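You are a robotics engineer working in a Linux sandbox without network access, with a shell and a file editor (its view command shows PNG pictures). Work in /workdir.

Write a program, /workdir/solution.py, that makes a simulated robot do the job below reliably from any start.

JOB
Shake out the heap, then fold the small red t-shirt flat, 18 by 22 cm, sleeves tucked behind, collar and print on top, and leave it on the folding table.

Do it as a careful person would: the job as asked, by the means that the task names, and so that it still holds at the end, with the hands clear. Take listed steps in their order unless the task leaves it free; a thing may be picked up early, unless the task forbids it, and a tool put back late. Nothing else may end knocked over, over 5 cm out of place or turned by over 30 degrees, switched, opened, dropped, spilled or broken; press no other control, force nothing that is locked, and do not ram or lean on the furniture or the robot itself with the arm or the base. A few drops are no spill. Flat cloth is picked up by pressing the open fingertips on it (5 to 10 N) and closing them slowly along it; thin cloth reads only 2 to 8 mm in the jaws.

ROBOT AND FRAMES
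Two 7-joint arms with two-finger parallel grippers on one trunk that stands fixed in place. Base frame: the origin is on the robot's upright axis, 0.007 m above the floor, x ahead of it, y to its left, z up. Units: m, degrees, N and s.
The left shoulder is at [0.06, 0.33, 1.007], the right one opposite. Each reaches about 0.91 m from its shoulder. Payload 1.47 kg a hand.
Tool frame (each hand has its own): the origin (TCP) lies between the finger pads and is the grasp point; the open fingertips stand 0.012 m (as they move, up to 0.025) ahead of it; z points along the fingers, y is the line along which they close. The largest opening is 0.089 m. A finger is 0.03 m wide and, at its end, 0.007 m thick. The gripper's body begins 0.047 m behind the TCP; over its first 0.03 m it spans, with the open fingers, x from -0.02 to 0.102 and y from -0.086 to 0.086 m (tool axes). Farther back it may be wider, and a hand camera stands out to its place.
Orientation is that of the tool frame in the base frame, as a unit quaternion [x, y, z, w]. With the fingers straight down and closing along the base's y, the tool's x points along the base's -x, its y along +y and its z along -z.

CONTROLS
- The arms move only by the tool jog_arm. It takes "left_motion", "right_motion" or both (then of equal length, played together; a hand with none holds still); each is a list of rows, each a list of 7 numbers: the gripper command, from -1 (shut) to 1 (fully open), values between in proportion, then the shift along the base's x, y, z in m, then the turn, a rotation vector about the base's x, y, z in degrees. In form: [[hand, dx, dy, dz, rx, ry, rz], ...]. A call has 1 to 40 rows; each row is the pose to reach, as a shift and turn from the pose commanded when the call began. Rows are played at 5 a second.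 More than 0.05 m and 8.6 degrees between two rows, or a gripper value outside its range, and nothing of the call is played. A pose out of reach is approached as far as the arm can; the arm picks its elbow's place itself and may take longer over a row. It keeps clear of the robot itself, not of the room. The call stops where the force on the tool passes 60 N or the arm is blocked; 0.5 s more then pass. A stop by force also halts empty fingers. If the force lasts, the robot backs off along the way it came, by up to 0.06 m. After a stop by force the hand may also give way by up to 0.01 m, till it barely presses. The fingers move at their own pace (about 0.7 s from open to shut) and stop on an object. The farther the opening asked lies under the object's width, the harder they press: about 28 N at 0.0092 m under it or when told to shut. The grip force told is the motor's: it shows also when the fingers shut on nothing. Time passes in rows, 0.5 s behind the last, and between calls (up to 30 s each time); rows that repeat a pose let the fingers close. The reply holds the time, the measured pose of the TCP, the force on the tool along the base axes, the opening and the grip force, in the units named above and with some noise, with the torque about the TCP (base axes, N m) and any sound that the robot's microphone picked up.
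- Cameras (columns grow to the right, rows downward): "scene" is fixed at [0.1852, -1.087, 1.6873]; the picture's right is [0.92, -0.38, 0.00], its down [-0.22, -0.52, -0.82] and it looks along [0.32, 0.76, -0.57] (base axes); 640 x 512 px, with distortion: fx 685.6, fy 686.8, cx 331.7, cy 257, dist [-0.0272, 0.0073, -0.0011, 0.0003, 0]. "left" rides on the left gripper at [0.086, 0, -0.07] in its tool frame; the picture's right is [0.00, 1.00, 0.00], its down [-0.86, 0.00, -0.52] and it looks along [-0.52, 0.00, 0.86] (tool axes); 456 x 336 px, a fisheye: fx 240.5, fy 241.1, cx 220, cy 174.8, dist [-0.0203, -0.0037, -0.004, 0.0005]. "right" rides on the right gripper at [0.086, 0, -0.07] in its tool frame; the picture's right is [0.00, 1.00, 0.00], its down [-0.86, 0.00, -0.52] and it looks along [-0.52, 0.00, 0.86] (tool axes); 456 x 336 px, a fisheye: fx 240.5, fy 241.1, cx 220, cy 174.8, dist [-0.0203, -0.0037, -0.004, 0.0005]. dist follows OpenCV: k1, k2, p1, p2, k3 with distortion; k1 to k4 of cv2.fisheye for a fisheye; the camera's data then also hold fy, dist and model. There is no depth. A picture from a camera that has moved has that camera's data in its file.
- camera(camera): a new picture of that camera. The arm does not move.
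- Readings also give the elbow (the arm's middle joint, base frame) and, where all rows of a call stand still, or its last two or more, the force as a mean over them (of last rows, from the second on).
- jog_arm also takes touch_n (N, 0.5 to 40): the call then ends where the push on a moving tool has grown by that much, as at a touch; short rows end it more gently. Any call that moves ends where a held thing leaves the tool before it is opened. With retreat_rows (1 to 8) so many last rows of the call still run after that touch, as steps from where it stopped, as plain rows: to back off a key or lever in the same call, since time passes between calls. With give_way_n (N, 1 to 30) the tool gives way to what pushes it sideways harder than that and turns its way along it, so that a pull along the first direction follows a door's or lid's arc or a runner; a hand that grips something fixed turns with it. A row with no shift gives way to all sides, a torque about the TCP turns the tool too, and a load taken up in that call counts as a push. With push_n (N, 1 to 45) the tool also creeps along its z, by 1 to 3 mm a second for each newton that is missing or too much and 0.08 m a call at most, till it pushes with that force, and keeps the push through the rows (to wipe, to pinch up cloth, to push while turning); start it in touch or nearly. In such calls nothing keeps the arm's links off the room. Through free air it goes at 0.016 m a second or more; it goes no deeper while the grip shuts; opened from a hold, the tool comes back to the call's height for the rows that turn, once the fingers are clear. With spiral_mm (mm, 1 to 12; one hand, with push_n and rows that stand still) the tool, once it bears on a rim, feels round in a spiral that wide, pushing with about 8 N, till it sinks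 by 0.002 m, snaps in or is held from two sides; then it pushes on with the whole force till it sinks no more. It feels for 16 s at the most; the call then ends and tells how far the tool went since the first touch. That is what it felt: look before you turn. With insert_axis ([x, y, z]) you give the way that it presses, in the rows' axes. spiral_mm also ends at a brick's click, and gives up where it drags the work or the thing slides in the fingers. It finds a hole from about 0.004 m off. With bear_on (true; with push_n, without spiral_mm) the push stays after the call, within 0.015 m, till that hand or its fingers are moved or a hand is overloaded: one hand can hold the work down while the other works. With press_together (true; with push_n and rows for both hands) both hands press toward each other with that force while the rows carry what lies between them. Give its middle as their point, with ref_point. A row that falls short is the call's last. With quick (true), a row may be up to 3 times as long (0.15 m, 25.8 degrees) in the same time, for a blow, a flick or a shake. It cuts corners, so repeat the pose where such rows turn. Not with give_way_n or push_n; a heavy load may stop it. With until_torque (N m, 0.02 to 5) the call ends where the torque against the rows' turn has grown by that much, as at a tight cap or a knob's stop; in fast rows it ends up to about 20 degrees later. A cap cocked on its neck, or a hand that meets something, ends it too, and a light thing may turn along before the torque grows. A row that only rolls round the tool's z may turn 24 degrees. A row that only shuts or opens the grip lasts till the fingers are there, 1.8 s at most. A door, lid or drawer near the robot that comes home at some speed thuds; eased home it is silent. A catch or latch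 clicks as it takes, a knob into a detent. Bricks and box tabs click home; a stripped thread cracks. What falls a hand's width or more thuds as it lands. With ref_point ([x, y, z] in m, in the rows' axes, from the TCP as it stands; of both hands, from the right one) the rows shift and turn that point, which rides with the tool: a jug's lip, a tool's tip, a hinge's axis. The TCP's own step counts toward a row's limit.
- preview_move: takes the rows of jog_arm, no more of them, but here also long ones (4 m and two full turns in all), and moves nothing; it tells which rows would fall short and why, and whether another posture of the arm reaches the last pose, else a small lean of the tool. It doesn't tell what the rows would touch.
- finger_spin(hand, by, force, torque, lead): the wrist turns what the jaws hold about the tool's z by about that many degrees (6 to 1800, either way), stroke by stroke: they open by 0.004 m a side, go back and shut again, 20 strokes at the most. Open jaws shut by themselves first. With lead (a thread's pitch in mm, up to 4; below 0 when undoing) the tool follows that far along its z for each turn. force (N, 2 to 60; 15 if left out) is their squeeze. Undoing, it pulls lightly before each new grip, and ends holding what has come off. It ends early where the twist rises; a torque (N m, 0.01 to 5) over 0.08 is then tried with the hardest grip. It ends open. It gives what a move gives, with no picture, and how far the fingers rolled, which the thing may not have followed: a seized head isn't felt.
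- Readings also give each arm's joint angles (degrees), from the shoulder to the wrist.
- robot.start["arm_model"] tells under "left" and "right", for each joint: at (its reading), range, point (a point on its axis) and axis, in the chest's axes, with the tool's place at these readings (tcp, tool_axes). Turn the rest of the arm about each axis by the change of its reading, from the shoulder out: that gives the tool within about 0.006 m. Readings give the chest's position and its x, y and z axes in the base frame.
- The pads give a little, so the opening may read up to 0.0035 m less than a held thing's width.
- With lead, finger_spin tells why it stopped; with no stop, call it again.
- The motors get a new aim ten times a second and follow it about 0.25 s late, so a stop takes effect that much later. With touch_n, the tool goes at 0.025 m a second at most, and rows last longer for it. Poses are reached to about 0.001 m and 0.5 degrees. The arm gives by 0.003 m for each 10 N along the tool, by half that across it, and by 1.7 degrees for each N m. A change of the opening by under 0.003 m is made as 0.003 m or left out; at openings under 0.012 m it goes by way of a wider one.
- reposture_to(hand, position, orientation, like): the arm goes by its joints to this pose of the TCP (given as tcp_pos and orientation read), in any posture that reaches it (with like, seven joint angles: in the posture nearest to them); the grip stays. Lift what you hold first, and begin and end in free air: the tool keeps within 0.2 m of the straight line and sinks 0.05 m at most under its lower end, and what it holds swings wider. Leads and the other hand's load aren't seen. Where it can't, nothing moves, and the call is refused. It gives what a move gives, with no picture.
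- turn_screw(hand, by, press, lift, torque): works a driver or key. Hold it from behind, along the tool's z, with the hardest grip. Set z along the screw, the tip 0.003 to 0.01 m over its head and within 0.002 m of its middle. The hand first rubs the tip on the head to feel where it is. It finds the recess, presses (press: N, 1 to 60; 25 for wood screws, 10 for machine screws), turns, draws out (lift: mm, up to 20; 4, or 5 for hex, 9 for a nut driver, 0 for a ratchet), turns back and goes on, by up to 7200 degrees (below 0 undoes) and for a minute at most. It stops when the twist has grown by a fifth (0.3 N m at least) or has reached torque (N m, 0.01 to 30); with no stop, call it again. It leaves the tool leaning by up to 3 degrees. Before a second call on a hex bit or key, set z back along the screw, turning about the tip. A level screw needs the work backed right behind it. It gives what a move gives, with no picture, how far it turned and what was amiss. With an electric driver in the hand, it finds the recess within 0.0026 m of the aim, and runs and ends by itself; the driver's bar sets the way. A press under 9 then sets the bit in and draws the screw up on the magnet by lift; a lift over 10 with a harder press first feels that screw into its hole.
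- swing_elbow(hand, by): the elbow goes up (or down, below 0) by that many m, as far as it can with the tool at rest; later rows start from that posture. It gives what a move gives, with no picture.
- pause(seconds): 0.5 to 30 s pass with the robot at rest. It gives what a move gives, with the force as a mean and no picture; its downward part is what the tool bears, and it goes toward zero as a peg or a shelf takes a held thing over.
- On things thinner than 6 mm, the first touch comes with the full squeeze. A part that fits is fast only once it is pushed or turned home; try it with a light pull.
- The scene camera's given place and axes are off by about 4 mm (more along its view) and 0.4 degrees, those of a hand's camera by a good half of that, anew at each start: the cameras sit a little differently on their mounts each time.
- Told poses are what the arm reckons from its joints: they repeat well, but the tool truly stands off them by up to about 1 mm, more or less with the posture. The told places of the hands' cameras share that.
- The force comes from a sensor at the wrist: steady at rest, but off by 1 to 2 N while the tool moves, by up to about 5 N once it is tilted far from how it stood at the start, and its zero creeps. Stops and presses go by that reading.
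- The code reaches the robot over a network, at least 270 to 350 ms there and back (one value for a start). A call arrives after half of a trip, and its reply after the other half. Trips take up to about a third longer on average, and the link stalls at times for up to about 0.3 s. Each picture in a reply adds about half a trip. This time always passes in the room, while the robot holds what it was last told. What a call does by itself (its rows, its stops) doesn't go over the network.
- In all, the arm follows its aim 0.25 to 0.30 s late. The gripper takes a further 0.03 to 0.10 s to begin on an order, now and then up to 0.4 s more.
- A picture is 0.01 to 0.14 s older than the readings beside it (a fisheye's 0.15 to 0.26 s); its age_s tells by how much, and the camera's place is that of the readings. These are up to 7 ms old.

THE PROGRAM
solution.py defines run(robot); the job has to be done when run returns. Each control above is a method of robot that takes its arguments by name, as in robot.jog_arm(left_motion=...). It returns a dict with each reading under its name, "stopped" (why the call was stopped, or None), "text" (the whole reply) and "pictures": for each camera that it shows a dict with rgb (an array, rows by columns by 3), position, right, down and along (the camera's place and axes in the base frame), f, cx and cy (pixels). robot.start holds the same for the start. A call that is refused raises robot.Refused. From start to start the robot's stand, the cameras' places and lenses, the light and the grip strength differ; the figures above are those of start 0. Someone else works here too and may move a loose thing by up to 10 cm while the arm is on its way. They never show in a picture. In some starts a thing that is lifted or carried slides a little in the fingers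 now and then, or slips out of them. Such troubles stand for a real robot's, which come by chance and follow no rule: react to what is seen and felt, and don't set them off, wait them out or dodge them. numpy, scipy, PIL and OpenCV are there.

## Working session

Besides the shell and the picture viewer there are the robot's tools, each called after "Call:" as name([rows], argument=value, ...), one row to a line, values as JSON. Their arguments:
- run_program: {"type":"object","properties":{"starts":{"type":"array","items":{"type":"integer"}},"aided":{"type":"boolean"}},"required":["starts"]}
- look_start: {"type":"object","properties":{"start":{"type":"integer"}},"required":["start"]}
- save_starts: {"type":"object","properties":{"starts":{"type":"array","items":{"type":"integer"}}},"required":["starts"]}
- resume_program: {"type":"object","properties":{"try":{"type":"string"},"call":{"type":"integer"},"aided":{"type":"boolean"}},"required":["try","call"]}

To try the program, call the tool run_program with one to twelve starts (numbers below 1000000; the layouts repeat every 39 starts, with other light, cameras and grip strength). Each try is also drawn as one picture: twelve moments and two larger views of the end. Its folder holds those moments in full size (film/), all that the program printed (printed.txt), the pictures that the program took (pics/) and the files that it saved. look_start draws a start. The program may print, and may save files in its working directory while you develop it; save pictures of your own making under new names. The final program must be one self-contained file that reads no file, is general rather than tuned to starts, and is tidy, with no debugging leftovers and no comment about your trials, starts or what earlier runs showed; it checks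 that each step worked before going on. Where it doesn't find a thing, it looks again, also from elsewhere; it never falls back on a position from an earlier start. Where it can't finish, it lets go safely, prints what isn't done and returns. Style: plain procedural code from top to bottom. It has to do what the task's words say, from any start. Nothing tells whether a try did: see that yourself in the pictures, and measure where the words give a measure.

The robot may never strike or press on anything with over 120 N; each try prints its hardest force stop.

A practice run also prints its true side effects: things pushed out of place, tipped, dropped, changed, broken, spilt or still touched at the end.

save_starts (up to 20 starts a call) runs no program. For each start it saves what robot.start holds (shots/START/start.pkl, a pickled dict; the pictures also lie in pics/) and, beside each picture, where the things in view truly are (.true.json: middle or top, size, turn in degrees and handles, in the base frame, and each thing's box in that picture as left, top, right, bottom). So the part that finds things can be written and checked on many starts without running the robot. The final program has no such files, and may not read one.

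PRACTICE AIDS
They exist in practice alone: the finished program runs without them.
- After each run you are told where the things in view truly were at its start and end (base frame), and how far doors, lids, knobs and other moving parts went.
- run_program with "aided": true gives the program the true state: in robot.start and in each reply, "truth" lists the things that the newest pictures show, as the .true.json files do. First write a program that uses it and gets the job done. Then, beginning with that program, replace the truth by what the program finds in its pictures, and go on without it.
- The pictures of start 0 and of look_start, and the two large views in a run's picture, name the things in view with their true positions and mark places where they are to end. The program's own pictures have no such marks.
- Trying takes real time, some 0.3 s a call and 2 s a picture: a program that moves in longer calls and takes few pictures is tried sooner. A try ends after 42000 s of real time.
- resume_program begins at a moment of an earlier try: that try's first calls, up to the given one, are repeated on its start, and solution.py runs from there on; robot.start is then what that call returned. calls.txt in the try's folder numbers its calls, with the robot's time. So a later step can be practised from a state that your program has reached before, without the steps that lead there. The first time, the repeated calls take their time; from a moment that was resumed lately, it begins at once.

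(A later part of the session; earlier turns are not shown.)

Call:
run_program(starts=[55,237,239,240,244,254,263,46,236,245,234,48], aided=true)

```text
start 55: the program ran to its end; ended at 862 s after 348 calls; force stops 0; side effects: none; picture: runs/033_start55/film.png
truly, at the start (base frame, m): folding table top [0.498, 0.413, 0.853], turned -38.0 degrees; small red t-shirt middle [0.46, 0.324, 0.884], its own corners (two of the hem, then the upper outer ends) [[0.465, 0.266, 0.854], [0.463, 0.318, 0.864], [0.575, 0.329, 0.854], [0.321, 0.353, 0.854]], the middle of its top edge [0.49, 0.394, 0.861], 22% lying open; towel warmer door middle [0.223, 0.742, 1.052], turned to 0.0 degrees (shut 0.0, open 110.0); towel warmer switch middle [0.34, 0.649, 0.887], turned to -7.0 degrees (shut -7.0, open 7.0)
truly, at the end (base frame, m): folding table top [0.498, 0.413, 0.853], turned -38.0 degrees; small red t-shirt middle [0.672, 0.331, 0.866], its own corners (two of the hem, then the upper outer ends) [[0.762, 0.272, 0.868], [0.721, 0.282, 0.863], [0.595, 0.328, 0.869], [0.683, 0.358, 0.866]], the middle of its top edge [0.756, 0.256, 0.863], 27% lying open
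truly, parts that move: towel warmer door turns from 0 (shut) to 110 (open) degrees: 0 at the start, 0 to 0 on the way, 0 at the end; towel warmer switch turns from -7 (shut) to 7 (open) degrees: -7 at the start, -7 to -7 on the way, -7 at the end; tumble dryer water tank slides from 0 (shut) to 200 (open) mm: 0 at the start, 0 to 0 on the way, 0 at the end; tumble dryer program dial turns from 0 (shut) to 315 (open) degrees: 0 at the start, 0 to 0 on the way, 0 at the end

start 237: the program ran to its end; ended at 1101 s after 430 calls; force stops 0; side effects: none; picture: runs/033_start237/film.png
truly, at the start (base frame, m): folding table top [0.485, 0.448, 0.845], turned -38.0 degrees; small red t-shirt middle [0.386, 0.377, 0.871], its own corners (two of the hem, then the upper outer ends) [[0.416, 0.43, 0.847], [0.407, 0.395, 0.874], [0.332, 0.463, 0.846], [0.476, 0.427, 0.846]], the middle of its top edge [0.364, 0.355, 0.852], 22% lying open; towel warmer switch middle [0.328, 0.684, 0.879], turned to -7.0 degrees (shut -7.0, open 7.0); towel warmer door middle [0.21, 0.776, 1.044], turned to 0.0 degrees (shut 0.0, open 110.0)
truly, at the end (base frame, m): folding table top [0.485, 0.448, 0.845], turned -38.0 degrees; small red t-shirt middle [0.42, 0.403, 0.859], its own corners (two of the hem, then the upper outer ends) [[0.351, 0.393, 0.85], [0.374, 0.522, 0.856], [0.416, 0.414, 0.85], [0.389, 0.465, 0.861]], the middle of its top edge [0.346, 0.472, 0.854], 28% lying open
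truly, parts that move: towel warmer switch turns from -7 (shut) to 7 (open) degrees: -7 at the start, -7 to -7 on the way, -7 at the end; towel warmer door turns from 0 (shut) to 110 (open) degrees: 0 at the start, 0 to 0 on the way, 0 at the end; tumble dryer water tank slides from 0 (shut) to 200 (open) mm: 0 at the start, 0 to 0 on the way, 0 at the end; tumble dryer program dial turns from 0 (shut) to 315 (open) degrees: 0 at the start, 0 to 0 on the way, 0 at the end

start 239: the program ran to its end; ended at 1088 s after 435 calls; force stops 0; side effects: none; picture: runs/033_start239/film.png
truly, at the start (base frame, m): folding table top [0.581, 0.327, 0.855], turned -50.0 degrees; small red t-shirt middle [0.521, 0.316, 0.887], its own corners (two of the hem, then the upper outer ends) [[0.502, 0.327, 0.856], [0.509, 0.281, 0.857], [0.541, 0.376, 0.856], [0.444, 0.286, 0.856]], the middle of its top edge [0.493, 0.383, 0.862], 19% lying open; towel warmer door middle [0.376, 0.703, 1.054], turned to 0.0 degrees (shut 0.0, open 110.0); towel warmer switch middle [0.473, 0.59, 0.889], turned to -7.0 degrees (shut -7.0, open 7.0)
truly, at the end (base frame, m): folding table top [0.581, 0.327, 0.855], turned -50.0 degrees; small red t-shirt middle [0.611, 0.236, 0.867], its own corners (two of the hem, then the upper outer ends) [[0.481, 0.388, 0.857], [0.574, 0.3, 0.894], [0.747, 0.059, 0.871], [0.478, 0.334, 0.856]], the middle of its top edge [0.551, 0.19, 0.877], 41% lying open
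truly, parts that move: towel warmer door turns from 0 (shut) to 110 (open) degrees: 0 at the start, 0 to 0 on the way, 0 at the end; towel warmer switch turns from -7 (shut) to 7 (open) degrees: -7 at the start, -7 to -7 on the way, -7 at the end; tumble dryer water tank slides from 0 (shut) to 200 (open) mm: 0 at the start, 0 to 0 on the way, 0 at the end; tumble dryer program dial turns from 0 (shut) to 315 (open) degrees: 0 at the start, 0 to 0 on the way, 0 at the end

start 240: the program ran to its end; ended at 1136 s after 468 calls; force stops 0; side effects: none; picture: runs/033_start240/film.png
truly, at the start (base frame, m): folding table top [0.506, 0.429, 0.858], turned -41.0 degrees; small red t-shirt middle [0.389, 0.384, 0.889], its own corners (two of the hem, then the upper outer ends) [[0.404, 0.442, 0.859], [0.383, 0.412, 0.867], [0.3, 0.379, 0.859], [0.476, 0.409, 0.859]], the middle of its top edge [0.37, 0.328, 0.866], 18% lying open; towel warmer switch middle [0.359, 0.671, 0.892], turned to -7.0 degrees (shut -7.0, open 7.0); towel warmer door middle [0.246, 0.769, 1.057], turned to 0.0 degrees (shut 0.0, open 110.0); towel warmer cord middle [0.652, 0.79, 0.919]
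truly, at the end (base frame, m): folding table top [0.506, 0.429, 0.858], turned -41.0 degrees; small red t-shirt middle [0.602, 0.289, 0.871], its own corners (two of the hem, then the upper outer ends) [[0.679, 0.218, 0.868], [0.613, 0.194, 0.864], [0.612, 0.31, 0.872], [0.614, 0.275, 0.879]], the middle of its top edge [0.693, 0.218, 0.87], 26% lying open
truly, parts that move: towel warmer switch turns from -7 (shut) to 7 (open) degrees: -7 at the start, -7 to -7 on the way, -7 at the end; towel warmer door turns from 0 (shut) to 110 (open) degrees: 0 at the start, 0 to 0 on the way, 0 at the end; tumble dryer water tank slides from 0 (shut) to 200 (open) mm: 0 at the start, 0 to 0 on the way, 0 at the end; tumble dryer program dial turns from 0 (shut) to 315 (open) degrees: 0 at the start, 0 to 0 on the way, 0 at the end

start 244: the program ran to its end; ended at 965 s after 381 calls; force stops 0; side effects: none; picture: runs/033_start244/film.png
truly, at the start (base frame, m): folding table top [0.536, 0.378, 0.861], turned -46.0 degrees; small red t-shirt middle [0.439, 0.365, 0.893], its own corners (two of the hem, then the upper outer ends) [[0.437, 0.315, 0.863], [0.411, 0.36, 0.883], [0.508, 0.317, 0.863], [0.35, 0.355, 0.862]], the middle of its top edge [0.514, 0.419, 0.866], 18% lying open; towel warmer door middle [0.307, 0.739, 1.06], turned to 0.0 degrees (shut 0.0, open 110.0); towel warmer switch middle [0.411, 0.632, 0.895], turned to -7.0 degrees (shut -7.0, open 7.0)
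truly, at the end (base frame, m): folding table top [0.536, 0.378, 0.861], turned -46.0 degrees; small red t-shirt middle [0.646, 0.22, 0.874], its own corners (two of the hem, then the upper outer ends) [[0.735, 0.168, 0.874], [0.691, 0.17, 0.874], [0.575, 0.16, 0.884], [0.638, 0.196, 0.878]], the middle of its top edge [0.731, 0.144, 0.874], 26% lying open; tumble dryer water tank middle [0.82, -0.06, 0.78], slid to 0.0 (shut 0.0, open 0.2)
truly, parts that move: towel warmer door turns from 0 (shut) to 110 (open) degrees: 0 at the start, 0 to 0 on the way, 0 at the end; towel warmer switch turns from -7 (shut) to 7 (open) degrees: -7 at the start, -7 to -7 on the way, -7 at the end; tumble dryer water tank slides from 0 (shut) to 200 (open) mm: 0 at the start, 0 to 0 on the way, 0 at the end; tumble dryer program dial turns from 0 (shut) to 315 (open) degrees: 0 at the start, 0 to 0 on the way, 0 at the end

start 254: the program ran to its end; ended at 1003 s after 409 calls; force stops 0; side effects: race tee is still touched; picture: runs/033_start254/film.png
truly, at the start (base frame, m): folding table top [0.384, -0.503, 0.857], turned -133.0 degrees; small red t-shirt middle [0.349, -0.425, 0.89], its own corners (two of the hem, then the upper outer ends) [[0.298, -0.368, 0.859], [0.331, -0.432, 0.859], [0.373, -0.465, 0.859], [0.368, -0.334, 0.859]], the middle of its top edge [0.4, -0.41, 0.861], 20% lying open; guest towel middle [0.493, 0.247, 1.109], its own corners [[0.373, 0.345, 0.937], [0.598, 0.134, 0.939], [0.613, 0.15, 0.969], [0.393, 0.354, 0.971]], 5% lying open; towel warmer switch middle [0.633, -0.367, 0.892], turned to -7.0 degrees (shut -7.0, open 7.0); towel warmer door middle [0.736, -0.259, 1.056], turned to 0.0 degrees (shut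 0.0, open 110.0); towel warmer plug middle [0.742, -0.704, 1.057], turned -133.0 degrees; towel warmer cord middle [0.739, -0.665, 0.919]
truly, at the end (base frame, m): folding table top [0.384, -0.503, 0.857], turned -133.0 degrees; small red t-shirt middle [0.18, -0.548, 0.842], its own corners (two of the hem, then the upper outer ends) [[0.289, -0.434, 0.859], [0.393, -0.583, 0.874], [0.144, -0.781, 0.843], [0.162, -0.436, 0.735]], the middle of its top edge [0.016, -0.595, 0.823], 56% lying open; guest towel middle [0.493, 0.247, 1.109], its own corners [[0.373, 0.345, 0.937], [0.598, 0.134, 0.939], [0.613, 0.15, 0.969], [0.393, 0.354, 0.971]], 5% lying open
truly, parts that move: towel warmer switch turns from -7 (shut) to 7 (open) degrees: -7 at the start, -7 to -7 on the way, -7 at the end; towel warmer door turns from 0 (shut) to 110 (open) degrees: 0 at the start, 0 to 0 on the way, 0 at the end; tumble dryer water tank slides from 0 (shut) to 200 (open) mm: 0 at the start, 0 to 0 on the way, 0 at the end; tumble dryer program dial turns from 0 (shut) to 315 (open) degrees: 0 at the start, 0 to 0 on the way, 0 at the end

start 263: the program ran to its end; ended at 1076 s after 438 calls; force stops 0; side effects: none; picture: runs/033_start263/film.png
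truly, at the start (base frame, m): folding table top [0.393, -0.515, 0.843], turned -133.0 degrees; small red t-shirt middle [0.364, -0.421, 0.867], its own corners (two of the hem, then the upper outer ends) [[0.424, -0.404, 0.845], [0.405, -0.429, 0.872], [0.356, -0.467, 0.852], [0.466, -0.358, 0.844]], the middle of its top edge [0.407, -0.481, 0.862], 23% lying open; guest towel middle [0.498, 0.235, 1.095], its own corners [[0.378, 0.335, 0.922], [0.603, 0.123, 0.925], [0.618, 0.14, 0.955], [0.397, 0.343, 0.957]], 5% lying open; towel warmer switch middle [0.641, -0.378, 0.877], turned to -7.0 degrees (shut -7.0, open 7.0); towel warmer door middle [0.743, -0.269, 1.042], turned to 0.0 degrees (shut 0.0, open 110.0); towel warmer plug middle [0.752, -0.714, 1.043], turned -133.0 degrees; towel warmer cord middle [0.748, -0.676, 0.905]
truly, at the end (base frame, m): folding table top [0.393, -0.515, 0.843], turned -133.0 degrees; small red t-shirt middle [0.266, -0.423, 0.855], its own corners (two of the hem, then the upper outer ends) [[0.198, -0.601, 0.845], [0.175, -0.519, 0.845], [0.324, -0.445, 0.862], [0.264, -0.507, 0.847]], the middle of its top edge [0.419, -0.352, 0.847], 35% lying open; tumble dryer water tank middle [-0.031, -0.819, 0.762], slid to 0.0 (shut 0.0, open 0.2)
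truly, parts that move: towel warmer switch turns from -7 (shut) to 7 (open) degrees: -7 at the start, -7 to -7 on the way, -7 at the end; towel warmer door turns from 0 (shut) to 110 (open) degrees: 0 at the start, 0 to 0 on the way, 0 at the end; tumble dryer water tank slides from 0 (shut) to 200 (open) mm: 0 at the start, 0 to 0 on the way, 0 at the end; tumble dryer program dial turns from 0 (shut) to 315 (open) degrees: 0 at the start, 0 to 0 on the way, 0 at the end

start 46: the program ran to its end; ended at 1179 s after 456 calls; force stops 0; side effects: none; picture: runs/033_start46/film.png
truly, at the start (base frame, m): folding table top [0.439, -0.487, 0.859], turned -129.0 degrees; small red t-shirt middle [0.354, -0.385, 0.889], its own corners (two of the hem, then the upper outer ends) [[0.425, -0.422, 0.86], [0.356, -0.397, 0.86], [0.31, -0.337, 0.86], [0.343, -0.482, 0.86]], the middle of its top edge [0.265, -0.35, 0.855], 19% lying open; guest towel middle [0.492, 0.269, 1.11], its own corners [[0.365, 0.358, 0.938], [0.605, 0.164, 0.94], [0.618, 0.182, 0.971], [0.384, 0.369, 0.972]], 5% lying open; towel warmer switch middle [0.677, -0.333, 0.893], turned to -7.0 degrees (shut -7.0, open 7.0); towel warmer door middle [0.771, -0.217, 1.058], turned to 0.0 degrees (shut 0.0, open 110.0)
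truly, at the end (base frame, m): folding table top [0.439, -0.487, 0.859], turned -129.0 degrees; small red t-shirt middle [0.468, -0.335, 0.871], its own corners (two of the hem, then the upper outer ends) [[0.532, -0.294, 0.868], [0.548, -0.32, 0.865], [0.458, -0.264, 0.871], [0.387, -0.23, 0.864]], the middle of its top edge [0.538, -0.292, 0.893], 28% lying open; guest towel middle [0.492, 0.269, 1.11], its own corners [[0.365, 0.358, 0.938], [0.605, 0.164, 0.94], [0.618, 0.182, 0.971], [0.384, 0.369, 0.972]], 5% lying open
truly, parts that move: towel warmer switch turns from -7 (shut) to 7 (open) degrees: -7 at the start, -7 to -7 on the way, -7 at the end; towel warmer door turns from 0 (shut) to 110 (open) degrees: 0 at the start, 0 to 0 on the way, 0 at the end; tumble dryer water tank slides from 0 (shut) to 200 (open) mm: 0 at the start, 0 to 0 on the way, 0 at the end; tumble dryer program dial turns from 0 (shut) to 315 (open) degrees: 0 at the start, 0 to 0 on the way, 0 at the end

start 236: the program ran to its end; ended at 1056 s after 442 calls; force stops 0; side effects: race tee is still touched; picture: runs/033_start236/film.png
truly, at the start (base frame, m): folding table top [0.567, -0.435, 0.85], turned -139.0 degrees; small red t-shirt middle [0.489, -0.373, 0.882], its own corners (two of the hem, then the upper outer ends) [[0.538, -0.385, 0.852], [0.493, -0.366, 0.852], [0.442, -0.283, 0.851], [0.525, -0.449, 0.851]], the middle of its top edge [0.415, -0.367, 0.852], 20% lying open
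truly, at the end (base frame, m): folding table top [0.567, -0.435, 0.85], turned -139.0 degrees; small red t-shirt middle [0.478, -0.41, 0.86], its own corners (two of the hem, then the upper outer ends) [[0.663, -0.278, 0.873], [0.457, -0.317, 0.862], [0.321, -0.597, 0.852], [0.621, -0.439, 0.856]], the middle of its top edge [0.366, -0.497, 0.855], 41% lying open; towel warmer switch middle [0.828, -0.323, 0.884], turned to -7.0 degrees (shut -7.0, open 7.0); towel warmer door middle [0.94, -0.225, 1.049], turned to 0.0 degrees (shut 0.0, open 110.0); towel warmer cord middle [0.904, -0.63, 0.912]
truly, parts that move: tumble dryer water tank slides from 0 (shut) to 200 (open) mm: 0 at the start, 0 to 0 on the way, 0 at the end; towel warmer door turns from 0 (shut) to 110 (open) degrees: 0 at the start, 0 to 0 on the way, 0 at the end; towel warmer switch turns from -7 (shut) to 7 (open) degrees: -7 at the start, -7 to -7 on the way, -7 at the end; tumble dryer program dial turns from 0 (shut) to 315 (open) degrees: 0 at the start, 0 to 0 on the way, 0 at the end

start 245: the program ran to its end; ended at 1016 s after 410 calls; force stops 0; side effects: none; picture: runs/033_start245/film.png
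truly, at the start (base frame, m): folding table top [0.611, -0.363, 0.844], turned -139.0 degrees; small red t-shirt middle [0.579, -0.236, 0.873], its own corners (two of the hem, then the upper outer ends) [[0.523, -0.213, 0.846], [0.561, -0.236, 0.846], [0.538, -0.351, 0.846], [0.618, -0.126, 0.845]], the middle of its top edge [0.61, -0.23, 0.849], 22% lying open
truly, at the end (base frame, m): folding table top [0.611, -0.363, 0.844], turned -139.0 degrees; small red t-shirt middle [0.591, -0.426, 0.849], its own corners (two of the hem, then the upper outer ends) [[0.339, -0.346, 0.846], [0.561, -0.174, 0.871], [0.833, -0.386, 0.849], [0.5, -0.615, 0.849]], the middle of its top edge [0.712, -0.586, 0.846], 91% lying open
truly, parts that move: tumble dryer water tank slides from 0 (shut) to 200 (open) mm: 0 at the start, 0 to 0 on the way, 0 at the end; towel warmer door turns from 0 (shut) to 110 (open) degrees: 0 at the start, 0 to 0 on the way, 0 at the end; towel warmer switch turns from -7 (shut) to 7 (open) degrees: -7 at the start, -7 to -7 on the way, -7 at the end; tumble dryer program dial turns from 0 (shut) to 315 (open) degrees: 0 at the start, 0 to 0 on the way, 0 at the end

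start 234: the program ran to its end; ended at 1017 s after 413 calls; force stops 0; side effects: none; picture: runs/033_start234/film.png
truly, at the start (base frame, m): small red t-shirt middle [0.578, -0.111, 0.872], its own corners (two of the hem, then the upper outer ends) [[0.639, -0.105, 0.848], [0.558, -0.133, 0.883], [0.514, 0.0, 0.847], [0.651, -0.165, 0.847]], the middle of its top edge [0.537, -0.113, 0.855], 21% lying open; towel warmer door middle [0.726, 0.303, 1.045], turned to 0.0 degrees (shut 0.0, open 110.0)
truly, at the end (base frame, m): folding table top [0.634, -0.115, 0.846], turned -91.0 degrees; small red t-shirt middle [0.57, -0.333, 0.858], its own corners (two of the hem, then the upper outer ends) [[0.57, -0.427, 0.857], [0.483, -0.391, 0.852], [0.62, -0.332, 0.867], [0.519, -0.313, 0.853]], the middle of its top edge [0.526, -0.434, 0.848], 28% lying open; towel warmer door middle [0.726, 0.303, 1.045], turned to 0.0 degrees (shut 0.0, open 110.0); tumble dryer water tank middle [0.525, -0.625, 0.765], slid to 0.0 (shut 0.0, open 0.2); towel warmer switch middle [0.725, 0.154, 0.88], turned to -7.0 degrees (shut -7.0, open 7.0)
truly, parts that move: towel warmer door turns from 0 (shut) to 110 (open) degrees: 0 at the start, 0 to 0 on the way, 0 at the end; towel warmer switch turns from -7 (shut) to 7 (open) degrees: -7 at the start, -7 to -7 on the way, -7 at the end; tumble dryer water tank slides from 0 (shut) to 200 (open) mm: 0 at the start, 0 to 0 on the way, 0 at the end; tumble dryer program dial turns from 0 (shut) to 315 (open) degrees: 0 at the start, 0 to 0 on the way, 0 at the end

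start 48: the program ran to its end; ended at 1004 s after 412 calls; force stops 0; side effects: none; picture: runs/033_start48/film.png
truly, at the start (base frame, m): folding table top [0.638, -0.191, 0.858], turned -97.0 degrees; small red t-shirt middle [0.544, -0.164, 0.886], its own corners (two of the hem, then the upper outer ends) [[0.525, -0.238, 0.866], [0.534, -0.237, 0.863], [0.548, -0.267, 0.859], [0.491, -0.07, 0.859]], the middle of its top edge [0.6, -0.168, 0.872], 21% lying open; guest towel middle [0.276, 0.475, 1.11], its own corners [[0.121, 0.481, 0.937], [0.428, 0.447, 0.94], [0.43, 0.47, 0.97], [0.131, 0.5, 0.971]], 5% lying open; towel warmer door middle [0.773, 0.215, 1.057], turned to 0.0 degrees (shut 0.0, open 110.0)
truly, at the end (base frame, m): folding table top [0.638, -0.191, 0.858], turned -97.0 degrees; small red t-shirt middle [0.512, -0.22, 0.863], its own corners (two of the hem, then the upper outer ends) [[0.415, -0.462, 0.862], [0.65, -0.402, 0.86], [0.678, -0.066, 0.866], [0.576, -0.184, 0.869]], the middle of its top edge [0.446, -0.066, 0.832], 63% lying open; guest towel middle [0.276, 0.475, 1.11], its own corners [[0.121, 0.481, 0.937], [0.428, 0.447, 0.94], [0.43, 0.47, 0.97], [0.131, 0.5, 0.971]], 5% lying open; towel warmer door middle [0.773, 0.215, 1.057], turned to 0.0 degrees (shut 0.0, open 110.0)
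truly, parts that move: towel warmer door turns from 0 (shut) to 110 (open) degrees: 0 at the start, 0 to 0 on the way, 0 at the end; tumble dryer water tank slides from 0 (shut) to 200 (open) mm: 0 at the start, 0 to 0 on the way, 0 at the end; tumble dryer program dial turns from 0 (shut) to 315 (open) degrees: 0 at the start, 0 to 0 on the way, 0 at the end; towel warmer switch turns from -7 (shut) to 7 (open) degrees: -7 at the start, -7 to -7 on the way, -7 at the end
```

```bash
cd /workdir/dev; python3 brief.py ../runs/033_start* 2>&1 | cut -c1-1800; grep -l -E "leant|STOPPED|Traceback" ../runs/033_start*/printed.txt
```

```text
46 1178s |.19 |.19 1s |.32 1s |.44 ?? |.42 ??* |.43 1s |.45 ?? |.71 |.71 PASS HrHls |.44 |.91 TUGs1 |.95 Fr |.71 Fr |.53 Fr |.5 Fr |.48 . . SW |.48 |.48 . . . S.190 !<lost hold of the cloth (arms [-0.096, 0.096, 0.19]> |.48 |.48 . . . S.190 |.27 |.28 rect 0.196 0.234 0.820 89.400 0.011 0.006 done None !<again (right room [-0.006, 0.257, 0.13])> |.28 1s |.4 ?? |.4 ??* |.59 1s |.34 ?? |.38 ??* |.79 ?lTr short landing 0.006 |.49 ??* |.7 ?lTr STOPPED stopped in row 5 (left hand): the held thing left th !<lost hold of the cloth (left reach [-0.265, 0.077,> |.34 ?? |.72 |.73 PASS HrHls |.46 |.92 TUGs1 |.97 Fr |.75 Fr |.56 Fr |.53 Fr |.49 . . SW |.5 |.5 . . . . . S.233 |.27 |.28 CAP
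48 1003s |.21 |.21 1s |.34 ?? |.54 ?lTr* |.64 PASS HlHrs |.43 |.86 HlHrs |.91 Fr |.69 Fr |.52 Fr |.5 Fr |.45 . . SW |.48 . S.010 |.25 |.26 rect 0.183 0.224 0.886 97.960 0.002 0.011 done None !<again (right room [0.018, 0.189, 0.1])> |.26 1s |.4 ?? short landing 0.009 |.48 |.48 1s |.38 ?? |.46 HlHr* |.82 TUGs1 |.81 TUGs- |.86 HlHr |.88 Fr |.68 Fr |.52 Fr |.47 Fr |.46 . . SW |.47 . S.010 |.25 |.26 rect 0.196 0.205 0.820 72.640 0.015 0.003 Not the fold is lopsided !<the fold is lopsided (right room [0.022, 0.145, 0.> |.26 1s |.4 ?? short landing 0.012 |.31 |.31 1s |.41 ?? |.38 ??* |.63 CAP
55 857s |.22 |.22 1s STOPPED stopped in row 4 (left hand): the held thing left th !<was stopped trying to lift the shirt (left room [-> |.23 1s |.23 1s |.37 ?? |.46 |.49 TlAr |.61 HrAr |.64 HrArs |.89 Fl |.74 Fl |.56 Fl |.5 Fl |.44 . . SW |.44 S.010 |.23 |.25 rect 0.187 0.208 0.843 71.400 0.010 0.012 done None !<again (right reach [-0.312, -0.29, 0.203])> |.25 1s |.34 ?? |.38 |.4 1s |.41 ?? |.41 |.42 1s |.5 ?? |.66 HrHl* |.95 TUGs- |.98 Fl |.77 Fl |.56 Fl |.54 Fl |.49 S.010 |.26 |.27 rect 0.192 0.217 0.852 69.200 0.001 0.009 done None The shirt is shaken out and folded, and lies on the table wi
234 1013s |.21 |.21 1s |.4 1s |.39 ?? |.66 TlTr* |.67 HlHr |.9 Fr |.7 Fr |.48 Fr |.45 Fr |.42 . . SW |.44 S.010 |.26 |.27 rect 0.180 0.222 0.903 100.720 0.016 0.005 done None !<again (left room [-0.054, 0.135, 0.049])> |.27 1s |.36 ?? |.74 |.74 TlHl |.82 TUGs- |.88 TUGh- |.9 Fr |.72 Fr |.51 Fr |.43 . . SW |.45 S.010 |.23 |.25 rect 0.179 0.212 0.875 87.200 0.006 -0.007 done None !<again (arms [-0.124, -0.303, 0.199])> |.25 1s |.32 1s |.41 ?? short landing 0.010 |.35 |.37 1s |.39 ?? |.53 |.54 TlHl |.91 Fr |.77 Fr |.54 Fr |.52 Fr |.51 S.010 |.27 |.28 rect 0.197 0.222 0.876 93.280 0.002 0.013 done None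 The shirt is shaken out and folded, and lies on the table wi
236 1056s |.2 |.2 1s |.36 1s |.4 ?? |.36 ??* |.41 1s |.39 ?? short landing 0.010 |.36 |.37 1s |.32 ?? |.48 ?rTl* |.54 PASS HrHls |.34 |.89 HlHr |.77 TUGs1 |.81 TUGs- |.9 ----?lHr |.64 TUGs1 |.68 TUGs- |.69 ?lCr |.46 1s |.38 ?? short landing 0.006 |.37 |.38 1s |.37 ?? |.64 |.65 PASS HrHls |.45 |.95 Fr |.83 Fr |.52 Fr |.49 . . SW |.49 . S.010 |.26 |.27 rect 0.189 0.219 0.881 86.760 0.026 0.002 Not the fold is lopsided !<the fold is lopsided (right room [-0.017, 0.21, 0.> |.27 1s |.34 ?? short landing 0.007 |.38 |.39 1s |.38 ?? short landing 0.011 |.41 CAP
237 1100s |.22 |.22 1s |.33 ?? |.53 |.55 Tl?l |.88 HrHl* |.91 Fl |.72 Fl |.54 Fl |.52 Fl |.48 S.010 |.25 |.26 rect 0.187 0.210 0.866 72.400 0.007 0.006 done None !<again (right reach [-0.347, -0.301, 0.207])> |.26 1s |.39 ?? |.4 |.41 1s |.39 ?? |.45 ??* |.63 HrCr |.77 |.77 Hl?r |.94 Fl |.77 Fl |.61 Fl |.53 Fl |.52 . . SW |.53 S.010 |.29 |.29 rect 0.222 0.217 0.836 73.720 0.029 -0.000 Not the fold is off size, 22 by 22 cm !<the fold is off size, 22 by 22 cm (right reach [-0> |.29 1s |.35 ?? |.46 |.47 1s |.38 ?? |.41 ??* |.66 HrCr |.8 |.81 Fl |.71 Fl |.53 Fl |.52 . S.010 |.28 CAP
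239 1087s |.19 |.19 1s |.35 ?? |.64 HlAl* |.68 HrHl |.8 TUGs- |.85 SlHl |.96 HrHl |.94 Fl |.75 Fl |.56 Fl |.53 Fl |.48 S.010 |.26 |.26 rect 0.213 0.209 0.852 71.920 0.005 0.004 Not the fold is off size, 21 by 21 cm !<the fold is off size, 21 by 21 cm (right reach [-0> |.26 1s |.38 ?? |.45 ??* |.77 HlHr |.91 Fl |.73 Fl |.61 Fl |.54 Fl |.5 . . SW |.5 S.010 |.28 |.28 rect 0.204 0.225 0.874 109.000 0.010 0.013 Not the fold is off size, 20 by 22 cm !<the fold is off size, 20 by 22 cm (arms [-0.122, 0> |.28 1s |.34 ?? |.34 ??* |.68 HrTr |.89 Fl |.77 Fl |.53 Fl |.46 S.010 |.27 |.28 rect 0.183 0.241 0.892 101.480 0.016 0.002 Not the fold is off size, 18 by 24 cm !<the fold is off size, 18 by 24 cm (arms [-0.055, 0> |.28 1s |.29 1s |.41 CAP
240 1135s |.18 |.18 1s |.23 1s |.35 ?? short landing 0.000 |.29 |.29 1s |.34 ?? |.85 HlTl* |.85 HrHl |.87 TUGs- |.92 |.92 Fl |.76 Fl |.54 Fl |.47 . . SW |.48 S.010 |.24 |.25 rect 0.191 0.215 0.808 66.000 0.019 0.013 Not the fold is lopsided !<the fold is lopsided (arms [-0.077, -0.248, 0.051]> |.25 1s |.23 1s |.38 ?? |.43 ??* |.74 Hr?l |.71 Hr?l |.75 Hl?rs |.73 TUGs- |.75 TUGs1 |.79 Hr?ls |.69 TUGs- |.73 TUGh- |.72 HrHl |.79 TUGs- |.81 TUGh- |.8 SlHl |.87 TUGs- |.9 TUGh- |.91 |.91 Fl |.69 Fl |.57 Fl |.52 Fl |.47 . . SW |.47 S.010 |.25 |.26 CAP
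244 961s |.18 |.18 1s |.36 ?? |.58 |.59 HlHr |.81 TUGs1 |.84 TUGs- |.88 Fl |.73 Fl |.51 Fl |.48 Fl |.46 . . SW |.46 S.010 |.25 |.26 rect 0.189 0.210 0.858 64.000 0.014 0.017 done None !<again (right reach [-0.238, -0.31, 0.296])> |.26 1s !<lost hold of the cloth (right reach [-0.238, -0.31> |.26 1s |.39 ?? |.42 ??* |.74 Hl?r |.83 HlHr* |.84 TUGs1 |.85 TUGs- |.86 HrHls STOPPED stopped in row 3 (right hand): the held thing left t !<was stopped trying to lay the shirt out (left room> |.36 ?? |.61 TrHr* |.88 HlHr |.93 Fl |.75 Fl |.53 Fl |.48 Fl |.48 . . SW |.45 S.010 |.25 |.26 rect 0.184 0.223 0.835 69.120 0.002 0.016 done None The shirt is shaken out and folded, and lies on the table wi
245 1014s |.22 |.22 1s |.39 ?? |.56 |.57 HrTr |.89 TUGs1 |.95 |.95 Fr |.74 Fr |.54 Fr |.47 Fr |.47 . . SW |.48 S.010 |.24 |.25 rect 0.183 0.210 0.830 61.440 0.008 0.012 done None !<again (left room [-0.067, 0.121, 0.049])> |.25 1s |.32 ?? short landing 0.005 |.34 |.35 1s |.42 ?? |.63 HlTl* |.84 HlHr |.83 TUGs- |.9 Fr |.71 Fr |.56 Fr |.54 Fr |.51 . . SW |.53 S.010 |.27 |.27 rect 59.640 Not the print does not lie open on top !<the print does not lie open on top (left reach [-0> |.27 1s |.36 ?? |.41 |.42 1s |.4 ?? |.65 ClHl* |.58 TUGs- |.59 TUGh- |.57 HlHr |.91 CAP
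254 1003s |.2 |.2 1s |.24 1s |.4 ?? |.53 SlTr* |.64 PASS HrHls |.32 |.85 TUGs1 |.89 HrHl |.77 Hr?l |.71 TUGs1 |.75 TUGh1 |.78 HrTr |.77 TUGh1 |.89 TUGs1 |.88 HrTr |.87 TUGh1 |.0 Fr |.77 Fr |.54 Fr |.52 Fr |.5 . . SW |.5 S.010 |.26 |.27 rect 0.182 0.221 0.913 91.680 0.007 0.009 done None !<again (arms [-0.045, 0.448, 0.087])> |.27 1s |.32 1s |.33 ?? |.38 ??* short landing 0.003 |.35 1s |.4 ?? |.36 |.36 1s |.42 ?? |.64 CrCl* |.69 PASS HrHls |.45 |.56 CAP
263 1072s |.23 |.23 1s |.32 ?? |.36 ??* |.55 1s |.34 ?? short landing 0.008 |.32 |.33 1s |.33 ?? |.66 |.67 PASS HrHls |.44 |.89 TUGs1 |.91 Fr |.7 Fr |.5 Fr |.45 . . SW |.46 S.010 |.27 |.27 |.27 |.27 rect 0.201 0.220 0.826 82.480 0.025 0.018 Not the fold is off size, 20 by 22 cm !<the fold is off size, 20 by 22 cm (arms [-0.094, 0> |.27 1s |.31 ?? |.35 |.36 1s |.38 ?? short landing 0.010 |.33 |.34 1s |.41 ?? |.49 ??* |.71 PASS HrHls |.46 |.92 TUGs1 |.97 Fr |.76 Fr |.55 Fr |.52 Fr |.49 . . SW |.48 |.48 . . . . . . . . . SW |.49 . S.010 |.29 |.29 |.29 |.29 rect 0.201 0.235 0.842 96.720 0.012 0.007 Not the fold is off size, 20 by 23 cm !<the fold is off size, 20 by 23 cm (arms [-0.052, 0> |.29 1s |.35 CAP
```

```bash
cd /workdir/dev; cat pk3.py; python3 pk3.py 6 300 ../runs/033_start*; cat parts/50_folding.py
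```

```text
"""per packet: close top view (rectified) + scene crop"""
from dv import *
ims=[];lab=[]
for d in sys.argv[3:]:
    L=open(d+'/log.txt').read().split('\n')
    for i,l in enumerate(L):
        if not l.strip().startswith('rect'): continue
        top=[x for x in L[:i] if x.startswith('==')][-1].split(); n=int(top[1][1:]); f=glob.glob(f'{d}/s{n:03d}_*')[0]
        v=view_of(f); c=MAP[shirt_cells(v)].mean(0); lie=pickle.load(open(f,'rb'))['memo']['lie']
        cl=[x.split()[1] for x in L[i:i+6] if 'close s' in x]; w=view_of(glob.glob(f'{d}/{cl[0]}_*')[0]) if cl else v
        g=np.linspace(.15,-.15,300); P=c+spun(np.stack(np.meshgrid(-g,-g,indexing='ij'),-1),lie['angle'])
        im=sample(w['picture'],np.dstack([P,np.full(P.shape[:2],0.015)])@rig['axes'].T+rig['origin'])[0][...,::-1]; ims.append(np.ascontiguousarray((255*(im/255)**0.75).astype('u1'))); lab.append(d.split('start')[-1]+top[1]+' z'+top[-1])
        s=glob.glob(f'{d}/s{n+1:03d}_scene*')
        if s:
            p=pickle.load(open(s[0],'rb'))['pic']; u,vv,_=project(p,np.array([at(c,0.02),at(c,0.02)+0.17*p['right']@rig['axes'] if 0 else at(c,0.02)])@rig['axes'].T+rig['origin']); r=int(0.16*p['f']/np.linalg.norm(to_table(p['position'])-at(c,0)))
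            im=cv2.getRectSubPix(p['rgb'],(2*r,2*r),(float(u[0]),float(vv[0])))[...,::-1]; ims.append(cv2.resize((255*(im/255)**0.75).astype('u1'),(300,300),interpolation=cv2.INTER_CUBIC)); lab.append('')
tile(ims,int(sys.argv[1]),int(sys.argv[2]),labels=lab)


# ---------------------------------------------------------------- folding

HALF_STRIP = WIDTH / 2 - 0.01
CAR_BELOW_COLLAR = 0.14
SMOOTH_AREA = 0.133
DRAG_STYLES = ((0.8, 1), (0.8, 0), (0.4, 1), (0.2, 0), (0.5, 0.5), (0, 1), (-0.3, 0))


def fold_way(spot, point, tool, lean):
    """Waypoints that carry a pinch over in an arc. The wrist leans ahead, so that the cloth's edge falls forward."""
    way, shares = unit(spot["travel"]), np.array([0, 0.06, 0.2, 0.4, 0.6, 0.8, 0.94, 1])
    roll = at(across(way), 0) * (0 if lean is None else np.radians(lean) - np.arcsin(-tool[:2, 2] @ way))
    last = turn(roll) @ tool
    clearance = np.interp(np.linalg.norm(spot["travel"]), [0.06, 0.2], [0.01, 0.022]) + 0.012 * abs(last[2, 1])
    travel = spot["travel"] - spot.get("bite", 0) * abs(tool[:2, 1] @ across(way)) * way  # jaws set askew bite deeper
    end = at(point[:2] + travel + 0.02 * (tool - last)[:2, 2], pinch_height(last) + clearance)
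    arcs = 2 * np.sqrt(shares * (1 - shares))
    heights = np.maximum(spot["apex"] * arcs, spot["rise"] * (1 - shares ** 2))
    return [(point + share * (end - point) + [-spot["sway"] * arc ** 2, 0, height], turn(share * roll) @ tool, None)
            for share, arc, height in zip(shares, arcs, heights)]


def drag_way(spot, point, tool, style):
    """Waypoints that drag a pinch along its path. The style tells by what shares the wrist turns along and straightens up."""
    turning, straightening = style
    upright, way = turn_between(tool, fingers_down(yaw_of(tool))), []
    for share, (shift, angle) in zip(np.linspace(0, 1, len(spot["path"])), spot["path"]):
        turned = turn(np.radians(turning * angle) * UP) @ turn(share * straightening * upright) @ tool
        way.append((at(point[:2] + shift + 0.02 * (tool - turned)[:2, 2], pinch_height(turned) + 0.012), turned, None))
    return way


def carrying(spots, way_of, styles, begin):
    """Rows that carry the pinches in the first of the styles that the arms can do."""
    return first(plan({hand: way_of(spot, begin[hand]["point"], begin[hand]["tool"], style)
                       for hand, spot in spots.items()}, begin, step=0.03, margin=0.006) for style in styles)


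def way_to_carry(spots, way_of, styles):
    effort = {"tries": 200, "unlike": 0.1} if len(spots) == 2 else {}
    return approach(spots, lambda state: carrying(spots, way_of, styles, state), **effort)


def carry(view, spots, way_of, styles, makeshifts):
    """Pinch the spots, carry them and let go; False, with nothing moved, if the arms can't."""
    way = way_to_carry(spots, way_of, styles)
    log("carry", {hand: (spot["point"], spot.get("travel"), spot.get("rise")) for hand, spot in spots.items()}, styles, bool(way) or rig["why"])
    if way:
        pinch(view, spots, way)
        perform(carrying(spots, way_of, styles + makeshifts, posture()), "carry the cloth")
        let_go(spots, {hand: spot["stroke"] for hand, spot in spots.items()})
    return bool(way)


def fold(view, options, last_resort=True):
    """Fold by the first of these sets of spots that the arms can manage; with the wrists leaning back as a last resort."""
    choices = [(spots, leans) for spots in options for leans in ((45, 25), (8, None, -8))]
    choices += [(spots, (-25,)) for spots in options if last_resort]
    return any(carry(view, spots, fold_way, leans, (None, 0, -20, -40)) for spots, leans in choices)


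def measured(lie, points):
    """How far points lie from the hem toward the collar, and to the left of the shirt's middle line."""
    return spun(points - lie["hem"], -lie["angle"]).T


def rim_spot(view, tip):
    """The point to pinch at a tip of the shirt's rim."""
    inward = unit(MAP[view["shirt"] & (np.linalg.norm(MAP - tip, axis=-1) < 0.04)].mean(0) - tip)
    return np.maximum(tip + 0.011 * inward, SAFELY_ON)


def pulling_spot(point, shift):
    return {"point": point, "closing": bearing(shift), "opening": 0.037, "stroke": 0.035 * unit(shift),
            "path": [(0 * shift, 0), (shift, 0)], "shift": shift}


def overhang_of(lie):
    return FRONT - placed(lie, CUT)[:, 0].min()


def spread_area(view, lie):
    """The area that the shirt covers, with what should be hanging over the table's edge."""
    return area_of(view["shirt"] | cells_within(placed(lie, CUT)) & (MAP[..., 0] < FRONT))


def smoothing_spots(view, lie):
    """Spots from which to draw a thrown shirt's two far corners out to where they belong, the farther off first."""
    rim, spots = outline(view["shirt"]), []
    for corner, side in itertools.product(("sleeve", "hem"), (1, -1)):
        points = on_cut(lie, rim) * [1, side]
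        tip = np.argmax(points @ heading(60 if corner == "sleeve" else 135))
        if corner == "sleeve":
            narrow = max(HALF_CUT["armpit"][1] - points[abs(points[:, 0] - 0.15) < 0.02, 1].max(initial=0), 0)
            short = max((HALF_CUT[corner] - points[tip] - [0, narrow]) @ [1, 0.55], 0)
            off = np.array([short + 0.012, narrow + max(0.025, overhang_of(lie) - 0.03)])
        else:
            off = np.clip(HALF_CUT[corner] - points[tip], [-1, 0], [0, 1]) + [-0.012, 0.012]
        point, shift = rim_spot(view, rim[tip]), spun(off.clip(-0.09, 0.09) * [1, side], lie["angle"])
        shift = np.clip(point + shift, np.minimum(point, SAFELY_ON), np.maximum(point, [0.3, 0.14])) - point
        if placed(lie, np.multiply(HALF_CUT[corner], [1, side]))[0] > 0 and np.linalg.norm(shift) > 0.032:
            spots.append({**pulling_spot(point, shift), "corner": (corner, side)})
    return sorted(spots, key=lambda spot: -np.linalg.norm(spot["shift"]))


def smooth_out(view, lie):
    """Draw out one corner of a shirt that was thrown onto its face but lies creased; False if that is of no use."""
    thrown = rig["thrown"]
    if not thrown or thrown["face_up"] or not lie["sure"] or lie["face_up"] or holds(rig["far"]):
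        return False
    smooth = spread_area(view, lie) > SMOOTH_AREA and overhang_of(lie) < 0.07
    if smooth or spread_area(view, lie) < 0.085 or abs(wrap(lie["angle"] - thrown["angle"])) > 30:
        return False
    for spot in smoothing_spots(view, thrown):
        due = spot["corner"] not in rig["smoothed"]
        if due and carry(view, {rig["near"]: spot}, drag_way, DRAG_STYLES[1::-1], ()):
            log("smooth", spot["corner"], spot["shift"])
            rig["smoothed"].append(spot["corner"])
            return True
    return False


def flap_spots(view, lie):
    """Spots from which to fold in what stands out beside the strip: sleeves, a short one first, then hem corners."""
    rim = outline(view["shirt"])
    rim = rim[(rim[:, 0] < 0.04) | (rim[:, 1] < 0.16)]  # no pinch right by the towel warmer
    along, aside = measured(lie, rim)
    edges = [np.median(np.append(aside[(abs(along - 0.3) < 0.08) & (side * aside > 0)], side)) for side in (1, -1)]
    creases = [edge - np.sign(edge) * HALF_STRIP for edge in edges if abs(edge) < 0.125]
    middle, spots = np.mean(creases or 0), []
    for sleeve, side in itertools.product((True, False), (1, -1)):
        tip = np.argmax(np.where(along > 0.2, side * aside + 0.4 * along, -1) if sleeve else
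                        np.where(along < 0.16, side * aside - 0.15 * along, -1))
        point, way = rim_spot(view, rim[tip]), heading(lie["angle"] - 90 * side)
        flap = side * (measured(lie, point)[1] - middle) - HALF_STRIP
        travel = 0.02 + (max(1.67 * flap, 0.08) if sleeve else max(2.05 * flap, 0.04))
        if side * (aside[tip] - middle) > HALF_STRIP + (0.033 if sleeve else 0.02):
            spots.append({"point": point, "closing": lie["angle"] + 90, "opening": 0.035, "bite": 0.03,
                          "travel": travel * way, "stroke": 0.04 * way, "rise": 0.005, "sway": 0,
                          "apex": 0.01 + travel / 4, "sleeve": sleeve, "long": flap > 0.12})
    log("edges", edges, [spot["travel"] for spot in spots])
    return sorted(spots, key=lambda spot: (not spot["sleeve"], spot["long"], len(pinch_tools(rig["near"], spot))))


def flap_options(lie, spot):
    """The spot for either hand. A corner of the hem that is out of reach is taken a little way up the side."""
    return [{hand: {**spot, "point": spot["point"] + shift * heading(lie["angle"])}}
            for shift in ((0,) if spot["sleeve"] else (0, 0.025, 0.05)) for hand in (rig["near"], rig["far"])]


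def ready_to_fold(view, lie, lenience):
    """Whether the shirt lies flat on its face, with its sleeves and hem within reach."""
    if not lie["sure"] or lie["face_up"] or spread_area(view, lie) < 0.126 - 0.013 * lenience:
        return False
    marks = np.array([(0.05, 0.154, 0.04), (0.13, 0.153, 0.018), (0.2, 0.152, 0.018), (0.395, 0.11, 0.016),
                      (0.41, 0.07, 0.014), (0.0, 0.09, 0.04), (0.0, 0.0, 0.04), (0.33, 0.17, 0.045)])
    off = cKDTree(lie["rim"]).query([placed(lie, marks[:, :2] * [1, side]) for side in (1, -1)])[0]
    log("marks", *[" ".join(str(round(1000 * value)) for value in row) for row in off])
    sleeve_out = off[:, -1].max() > 0.018
    return np.all(off < marks[:, 2] + 0.012 * lenience) and sleeve_out and all(
        any(way_to_carry(spots, fold_way, (25, None, -25)) for spots in flap_options(lie, spot))
        for spot in flap_spots(view, lie))


def fold_flap(view, lie, spot):
    options = flap_options(lie, spot)
    if not fold(view, options[:2]) and not fold(view, options[2:]):
        raise Hindered("could not reach the shirt's side")


def strip_lie(view, lie):
    """The lie set along the middle of the strip that is left once both sides are folded in."""
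    along, aside = measured(lie, MAP[view["shirt"]])
    slope, offset = np.polyfit(along, aside, 1)
    return {"hem": lie["hem"] + spun([along.max() - LENGTH, offset], lie["angle"]), "size": 1.0,
            "angle": lie["angle"] + np.degrees(np.arctan(slope))}


def strip_corners(view, lie):
    """Points just inside the strip's corners, in the shirt's own axes: the shoulders, then the hem's ends."""
    rim = measured(lie, outline(view["shirt"])).T
    return np.array([rim[np.argmax(rim @ [end, 1.2 * side])] - [0.01 * end, 0.01 * side]
                     for end in (1, -1) for side in (1, -1)])


def halving_spots(lie, corners, rise):
    """Spots for both hands at the strip's shoulders. Lifting them by `rise` draws the hem nearer, for a shorter way.

    A way that leads past the towel warmer sways out from it."""
    drawn, way = np.interp(rise, [0.01, 0.19, 0.233], [0, 0.105, 0.15]), -heading(lie["angle"])
    points = np.maximum(placed(lie, corners[:2]) + 0.005 * rig["setbacks"] * way, SAFELY_ON)
    ends = points + np.outer(2 * (measured(lie, points)[0] - LENGTH + HEIGHT) - 0.018 - drawn, way)
    order = min([0, 1], [1, 0], key=lambda order: crowding(*points[order]) + crowding(*ends[order]))
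    sway = 0.07 if ends[:, 1].max() > 0.2 else 0
    return {hand: {"point": points[i], "closing": lie["angle"], "tilt": 22, "opening": 0.035, "rise": rise, "sway": sway,
                   "travel": ends[i] - points[i], "apex": 0.14, "stroke": 0.05 * way} for hand, i in zip(HANDS, order)}


def fold_in_half(view, lie, rises):
    """Carry both shoulders over to the hem; False, with nothing moved, if the hands can't from here."""
    return fold(view, [halving_spots(lie, strip_corners(view, lie), rise) for rise in rises], len(rises) > 1)


def strip_goals(lie):
    """Lies along the table's front, as far toward the near arm as the far hand can follow."""
    side, near, far = SIDE[rig["far"]], shoulder(rig["near"])[:2], shoulder(rig["far"])[:2]
    track = np.column_stack([np.full(40, FRONT + 0.04), np.linspace(-0.28, 0.135, 40)])[::int(side)] - far
    within = (np.linalg.norm(track, axis=1) < 0.82) & (side * unit(track) @ across(near - far) > 0.175)
    limit, goals = far[1] + track[within.argmax(), 1], []
    slants = (10, 0.022, 0), (-5, 0.014, 0.04), (20, 0.022, 0)  # each with its room to the edge and its lead
    for toward_far, (slant, room, lead), shift in itertools.product((False, True), slants, (0, 0.03, -0.03, 0.06)):
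        angle = side * (90 - slant if toward_far else -90 - slant)
        reach = LENGTH / 2 * heading(angle)[1]
        middle = min(limit + side * (abs(reach) - 0.02), 0.2 - reach) + side * (lead + shift)
        goal = {"hem": np.array([FRONT + room - spun(STRIP, angle)[:, 0].min(), middle - reach]),
                "angle": angle, "size": 1.0}
        if placed(goal, STRIP)[:, 1].min() > RIGHT + 0.02 and not UNDER_WARMER[cell_of(placed(goal, STRIP))].any():
            goals.append(goal)
    return [goal for goal in goals if abs(wrap(goal["angle"] - lie["angle"] + 40 * side)) < 100]


def dragging_spots(lie, goal, corners):
    """Pairs of spots at the strip's two ends from which it can be dragged to the goal; leading corners first."""
    spin, middle = wrap(goal["angle"] - lie["angle"]), np.array([LENGTH / 2, 0])
    shares = np.linspace(0, 1, 8)
    paths = np.array([(1 - share) * placed(lie, middle) + share * placed(goal, middle)
                      + spun(corners - middle, lie["angle"] + share * spin) for share in shares])
    paths[1:] += np.maximum(SAFELY_ON - 0.02 - paths[1:].min(1, keepdims=True), 0)
    inward = unit(paths[:, [1, 0, 3, 2]] - paths)
    pushing = (np.diff(paths, axis=0) * inward[1:]).sum(2).clip(0).sum(0) * [6, 6, 2, 2]
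    options = []
    for pair in itertools.permutations(range(4), 2):
        reach = max(np.linalg.norm(paths[:, i] - shoulder(hand)[:2], axis=1).max() for hand, i in zip(HANDS, pair))
        if pair[0] // 2 != pair[1] // 2 and reach < 0.87:
            cost = max(crowding(*step) for step in paths[:, pair]) + pushing[list(pair)].sum()
            options.append((cost, {hand: {"point": np.maximum(paths[0, i], SAFELY_ON), "closing": lie["angle"] + 90,
                                          "opening": 0.035, "stroke": 0.035 * unit(paths[-1, i] - paths[-1, i ^ 1]),
                                          "path": list(zip(paths[:, i] - paths[0, i], shares * spin))}
                                   for hand, i in zip(HANDS, pair)}))
    return [spots for cost, spots in sorted(options, key=lambda option: option[0])[:4]]


def tug_spot(view, goal):
    """A spot on the strip's rim from which one hand can draw it, unturned, toward the goal."""
    rim, middle = outline(view["shirt"]), MAP[view["shirt"]].mean(0)
    shift = np.maximum(placed(goal, [LENGTH / 2, 0]) - middle, SAFELY_ON - rim.min(0))
    return pulling_spot(rim[np.argmax(unit(rim - middle) @ shift)] - 0.012 * unit(shift), shift)


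def swivel(view, lie, rises):
    """Drag the strip to where both hands can fold it in half, or a part of the way; gives how it should lie then."""
    corners = strip_corners(view, lie)
    workable = (goal for leans in ((None, 25, 0), (-25,)) for rise in rises for goal in strip_goals(lie)[:6]
                if way_to_carry(halving_spots(goal, corners, rise), fold_way, leans))

    def dragged(goal):
        log("goal", goal)
        return any(carry(view, spots, drag_way, DRAG_STYLES[:4], DRAG_STYLES[4:])
                   for spots in dragging_spots(lie, goal, corners))

    goal = first(goal for goal in itertools.islice(workable, 3) if dragged(goal))
    if goal:
        return goal
    for goal in strip_goals(lie)[:1]:
        spot, spin = tug_spot(view, goal), wrap(goal["angle"] - lie["angle"])
        if np.linalg.norm(spot["shift"]) > 0.03 and carry(view, {rig["near"]: spot}, drag_way, DRAG_STYLES[:2], ()):
            return {**lie, "hem": lie["hem"] + spot["shift"]}
        halfway = {**lie, "hem": (lie["hem"] + goal["hem"]) / 2, "angle": lie["angle"] + spin / 2}
        if abs(spin) > 20 and dragged(halfway):
            return halfway
    raise Hindered("could not bring the shirt's shoulders within reach")


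def pat(point, closing):
    """Press lightly on the folded shirt with the open fingertips, if the near hand can get there."""
    hand = rig["near"]
    for _, tool in pinch_tools(hand, {"point": point, "closing": closing})[:8]:
        on_table = pinch_height(tool) + 0.0125 * tool[2, 2]
        over = route({hand: (at(point, 0.1), tool, WIDE)})
        rows = over and plan({hand: [(at(point, on_table + 0.035), None, None, 2)]}, over[-1])
        if rows:
            perform(over + rows, "reach the folded shirt", quick=True)
            perform(plan({hand: [(at(point, on_table), None, None)]}, step=0.005, margin=0), "pat the fold", touch_n=4)
            return let_go([hand])
    log("no pat", point, rig["why"])
    return None


def box_round(rim, angle):
    """The smallest rectangle round a rim, turned about like `angle`: its turn, its middle, its length and width."""
    angle = min(angle + np.arange(-20, 21), key=lambda angle: np.ptp(spun(rim, -angle), axis=0).prod())
    points = spun(rim, -angle)
    return angle, spun((points.min(0) + points.max(0)) / 2, angle), np.ptp(points, axis=0)


def flaw_of(view, lie, lenience):
    """What is wrong with the folded shirt; None if nothing is. `lenience` runs from 0 to 1."""
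    eye, packet = to_table(view["picture"]["position"]), morph(view["shirt"], cv2.MORPH_CLOSE, 0.03)
    red, yellow = -np.diff(view["tone"]).transpose(2, 0, 1)
    inner = morph(packet, cv2.MORPH_ERODE, 0.006)
    printed, car = inner & (red < 0.6 * np.median(red[packet])), inner & (yellow > np.median(yellow[packet]) + 0.45)
    if area_of(car) < 0.0008 or area_of(printed) < 0.006 - 0.0012 * lenience:
        log("rect", area_of(printed) * 1e4)
        return "the print does not lie open on top"
    rim, car = [eye[:2] + (points - eye[:2]) * (1 - z / eye[2]) for points, z in ((outline(packet), 0.01), (MAP[car], 0.026))]
    angle, middle, (length, width) = box_round(rim, lie["angle"])
    car = spun(car - middle, -angle)
    aside, short = abs(np.percentile(car[:, 1], [1, 99]).mean()), length / 2 + np.median(car[:, 0]) - CAR_BELOW_COLLAR
    filled = cv2.contourArea(rim.astype(np.float32)) / (length * width)
    log("rect", width, length, filled, area_of(printed) * 1e4, aside, short)
    if max(abs(length - HEIGHT), abs(width - WIDTH)) > 0.02 + 0.012 * lenience:
        return f"the fold is off size, {100 * width:.0f} by {100 * length:.0f} cm"
    if filled < 0.82 - 0.07 * lenience or aside > 0.018 + 0.012 * lenience:
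        return "the fold is lopsided"
    if abs(short - 0.004) > 0.022 + 0.02 * lenience:
        return "the collar does not lie at the end of the fold"
    if area_of(packet & ~ON_TABLE) > 0.0015:
        return "the shirt hangs over the table's edge"
    return None
```

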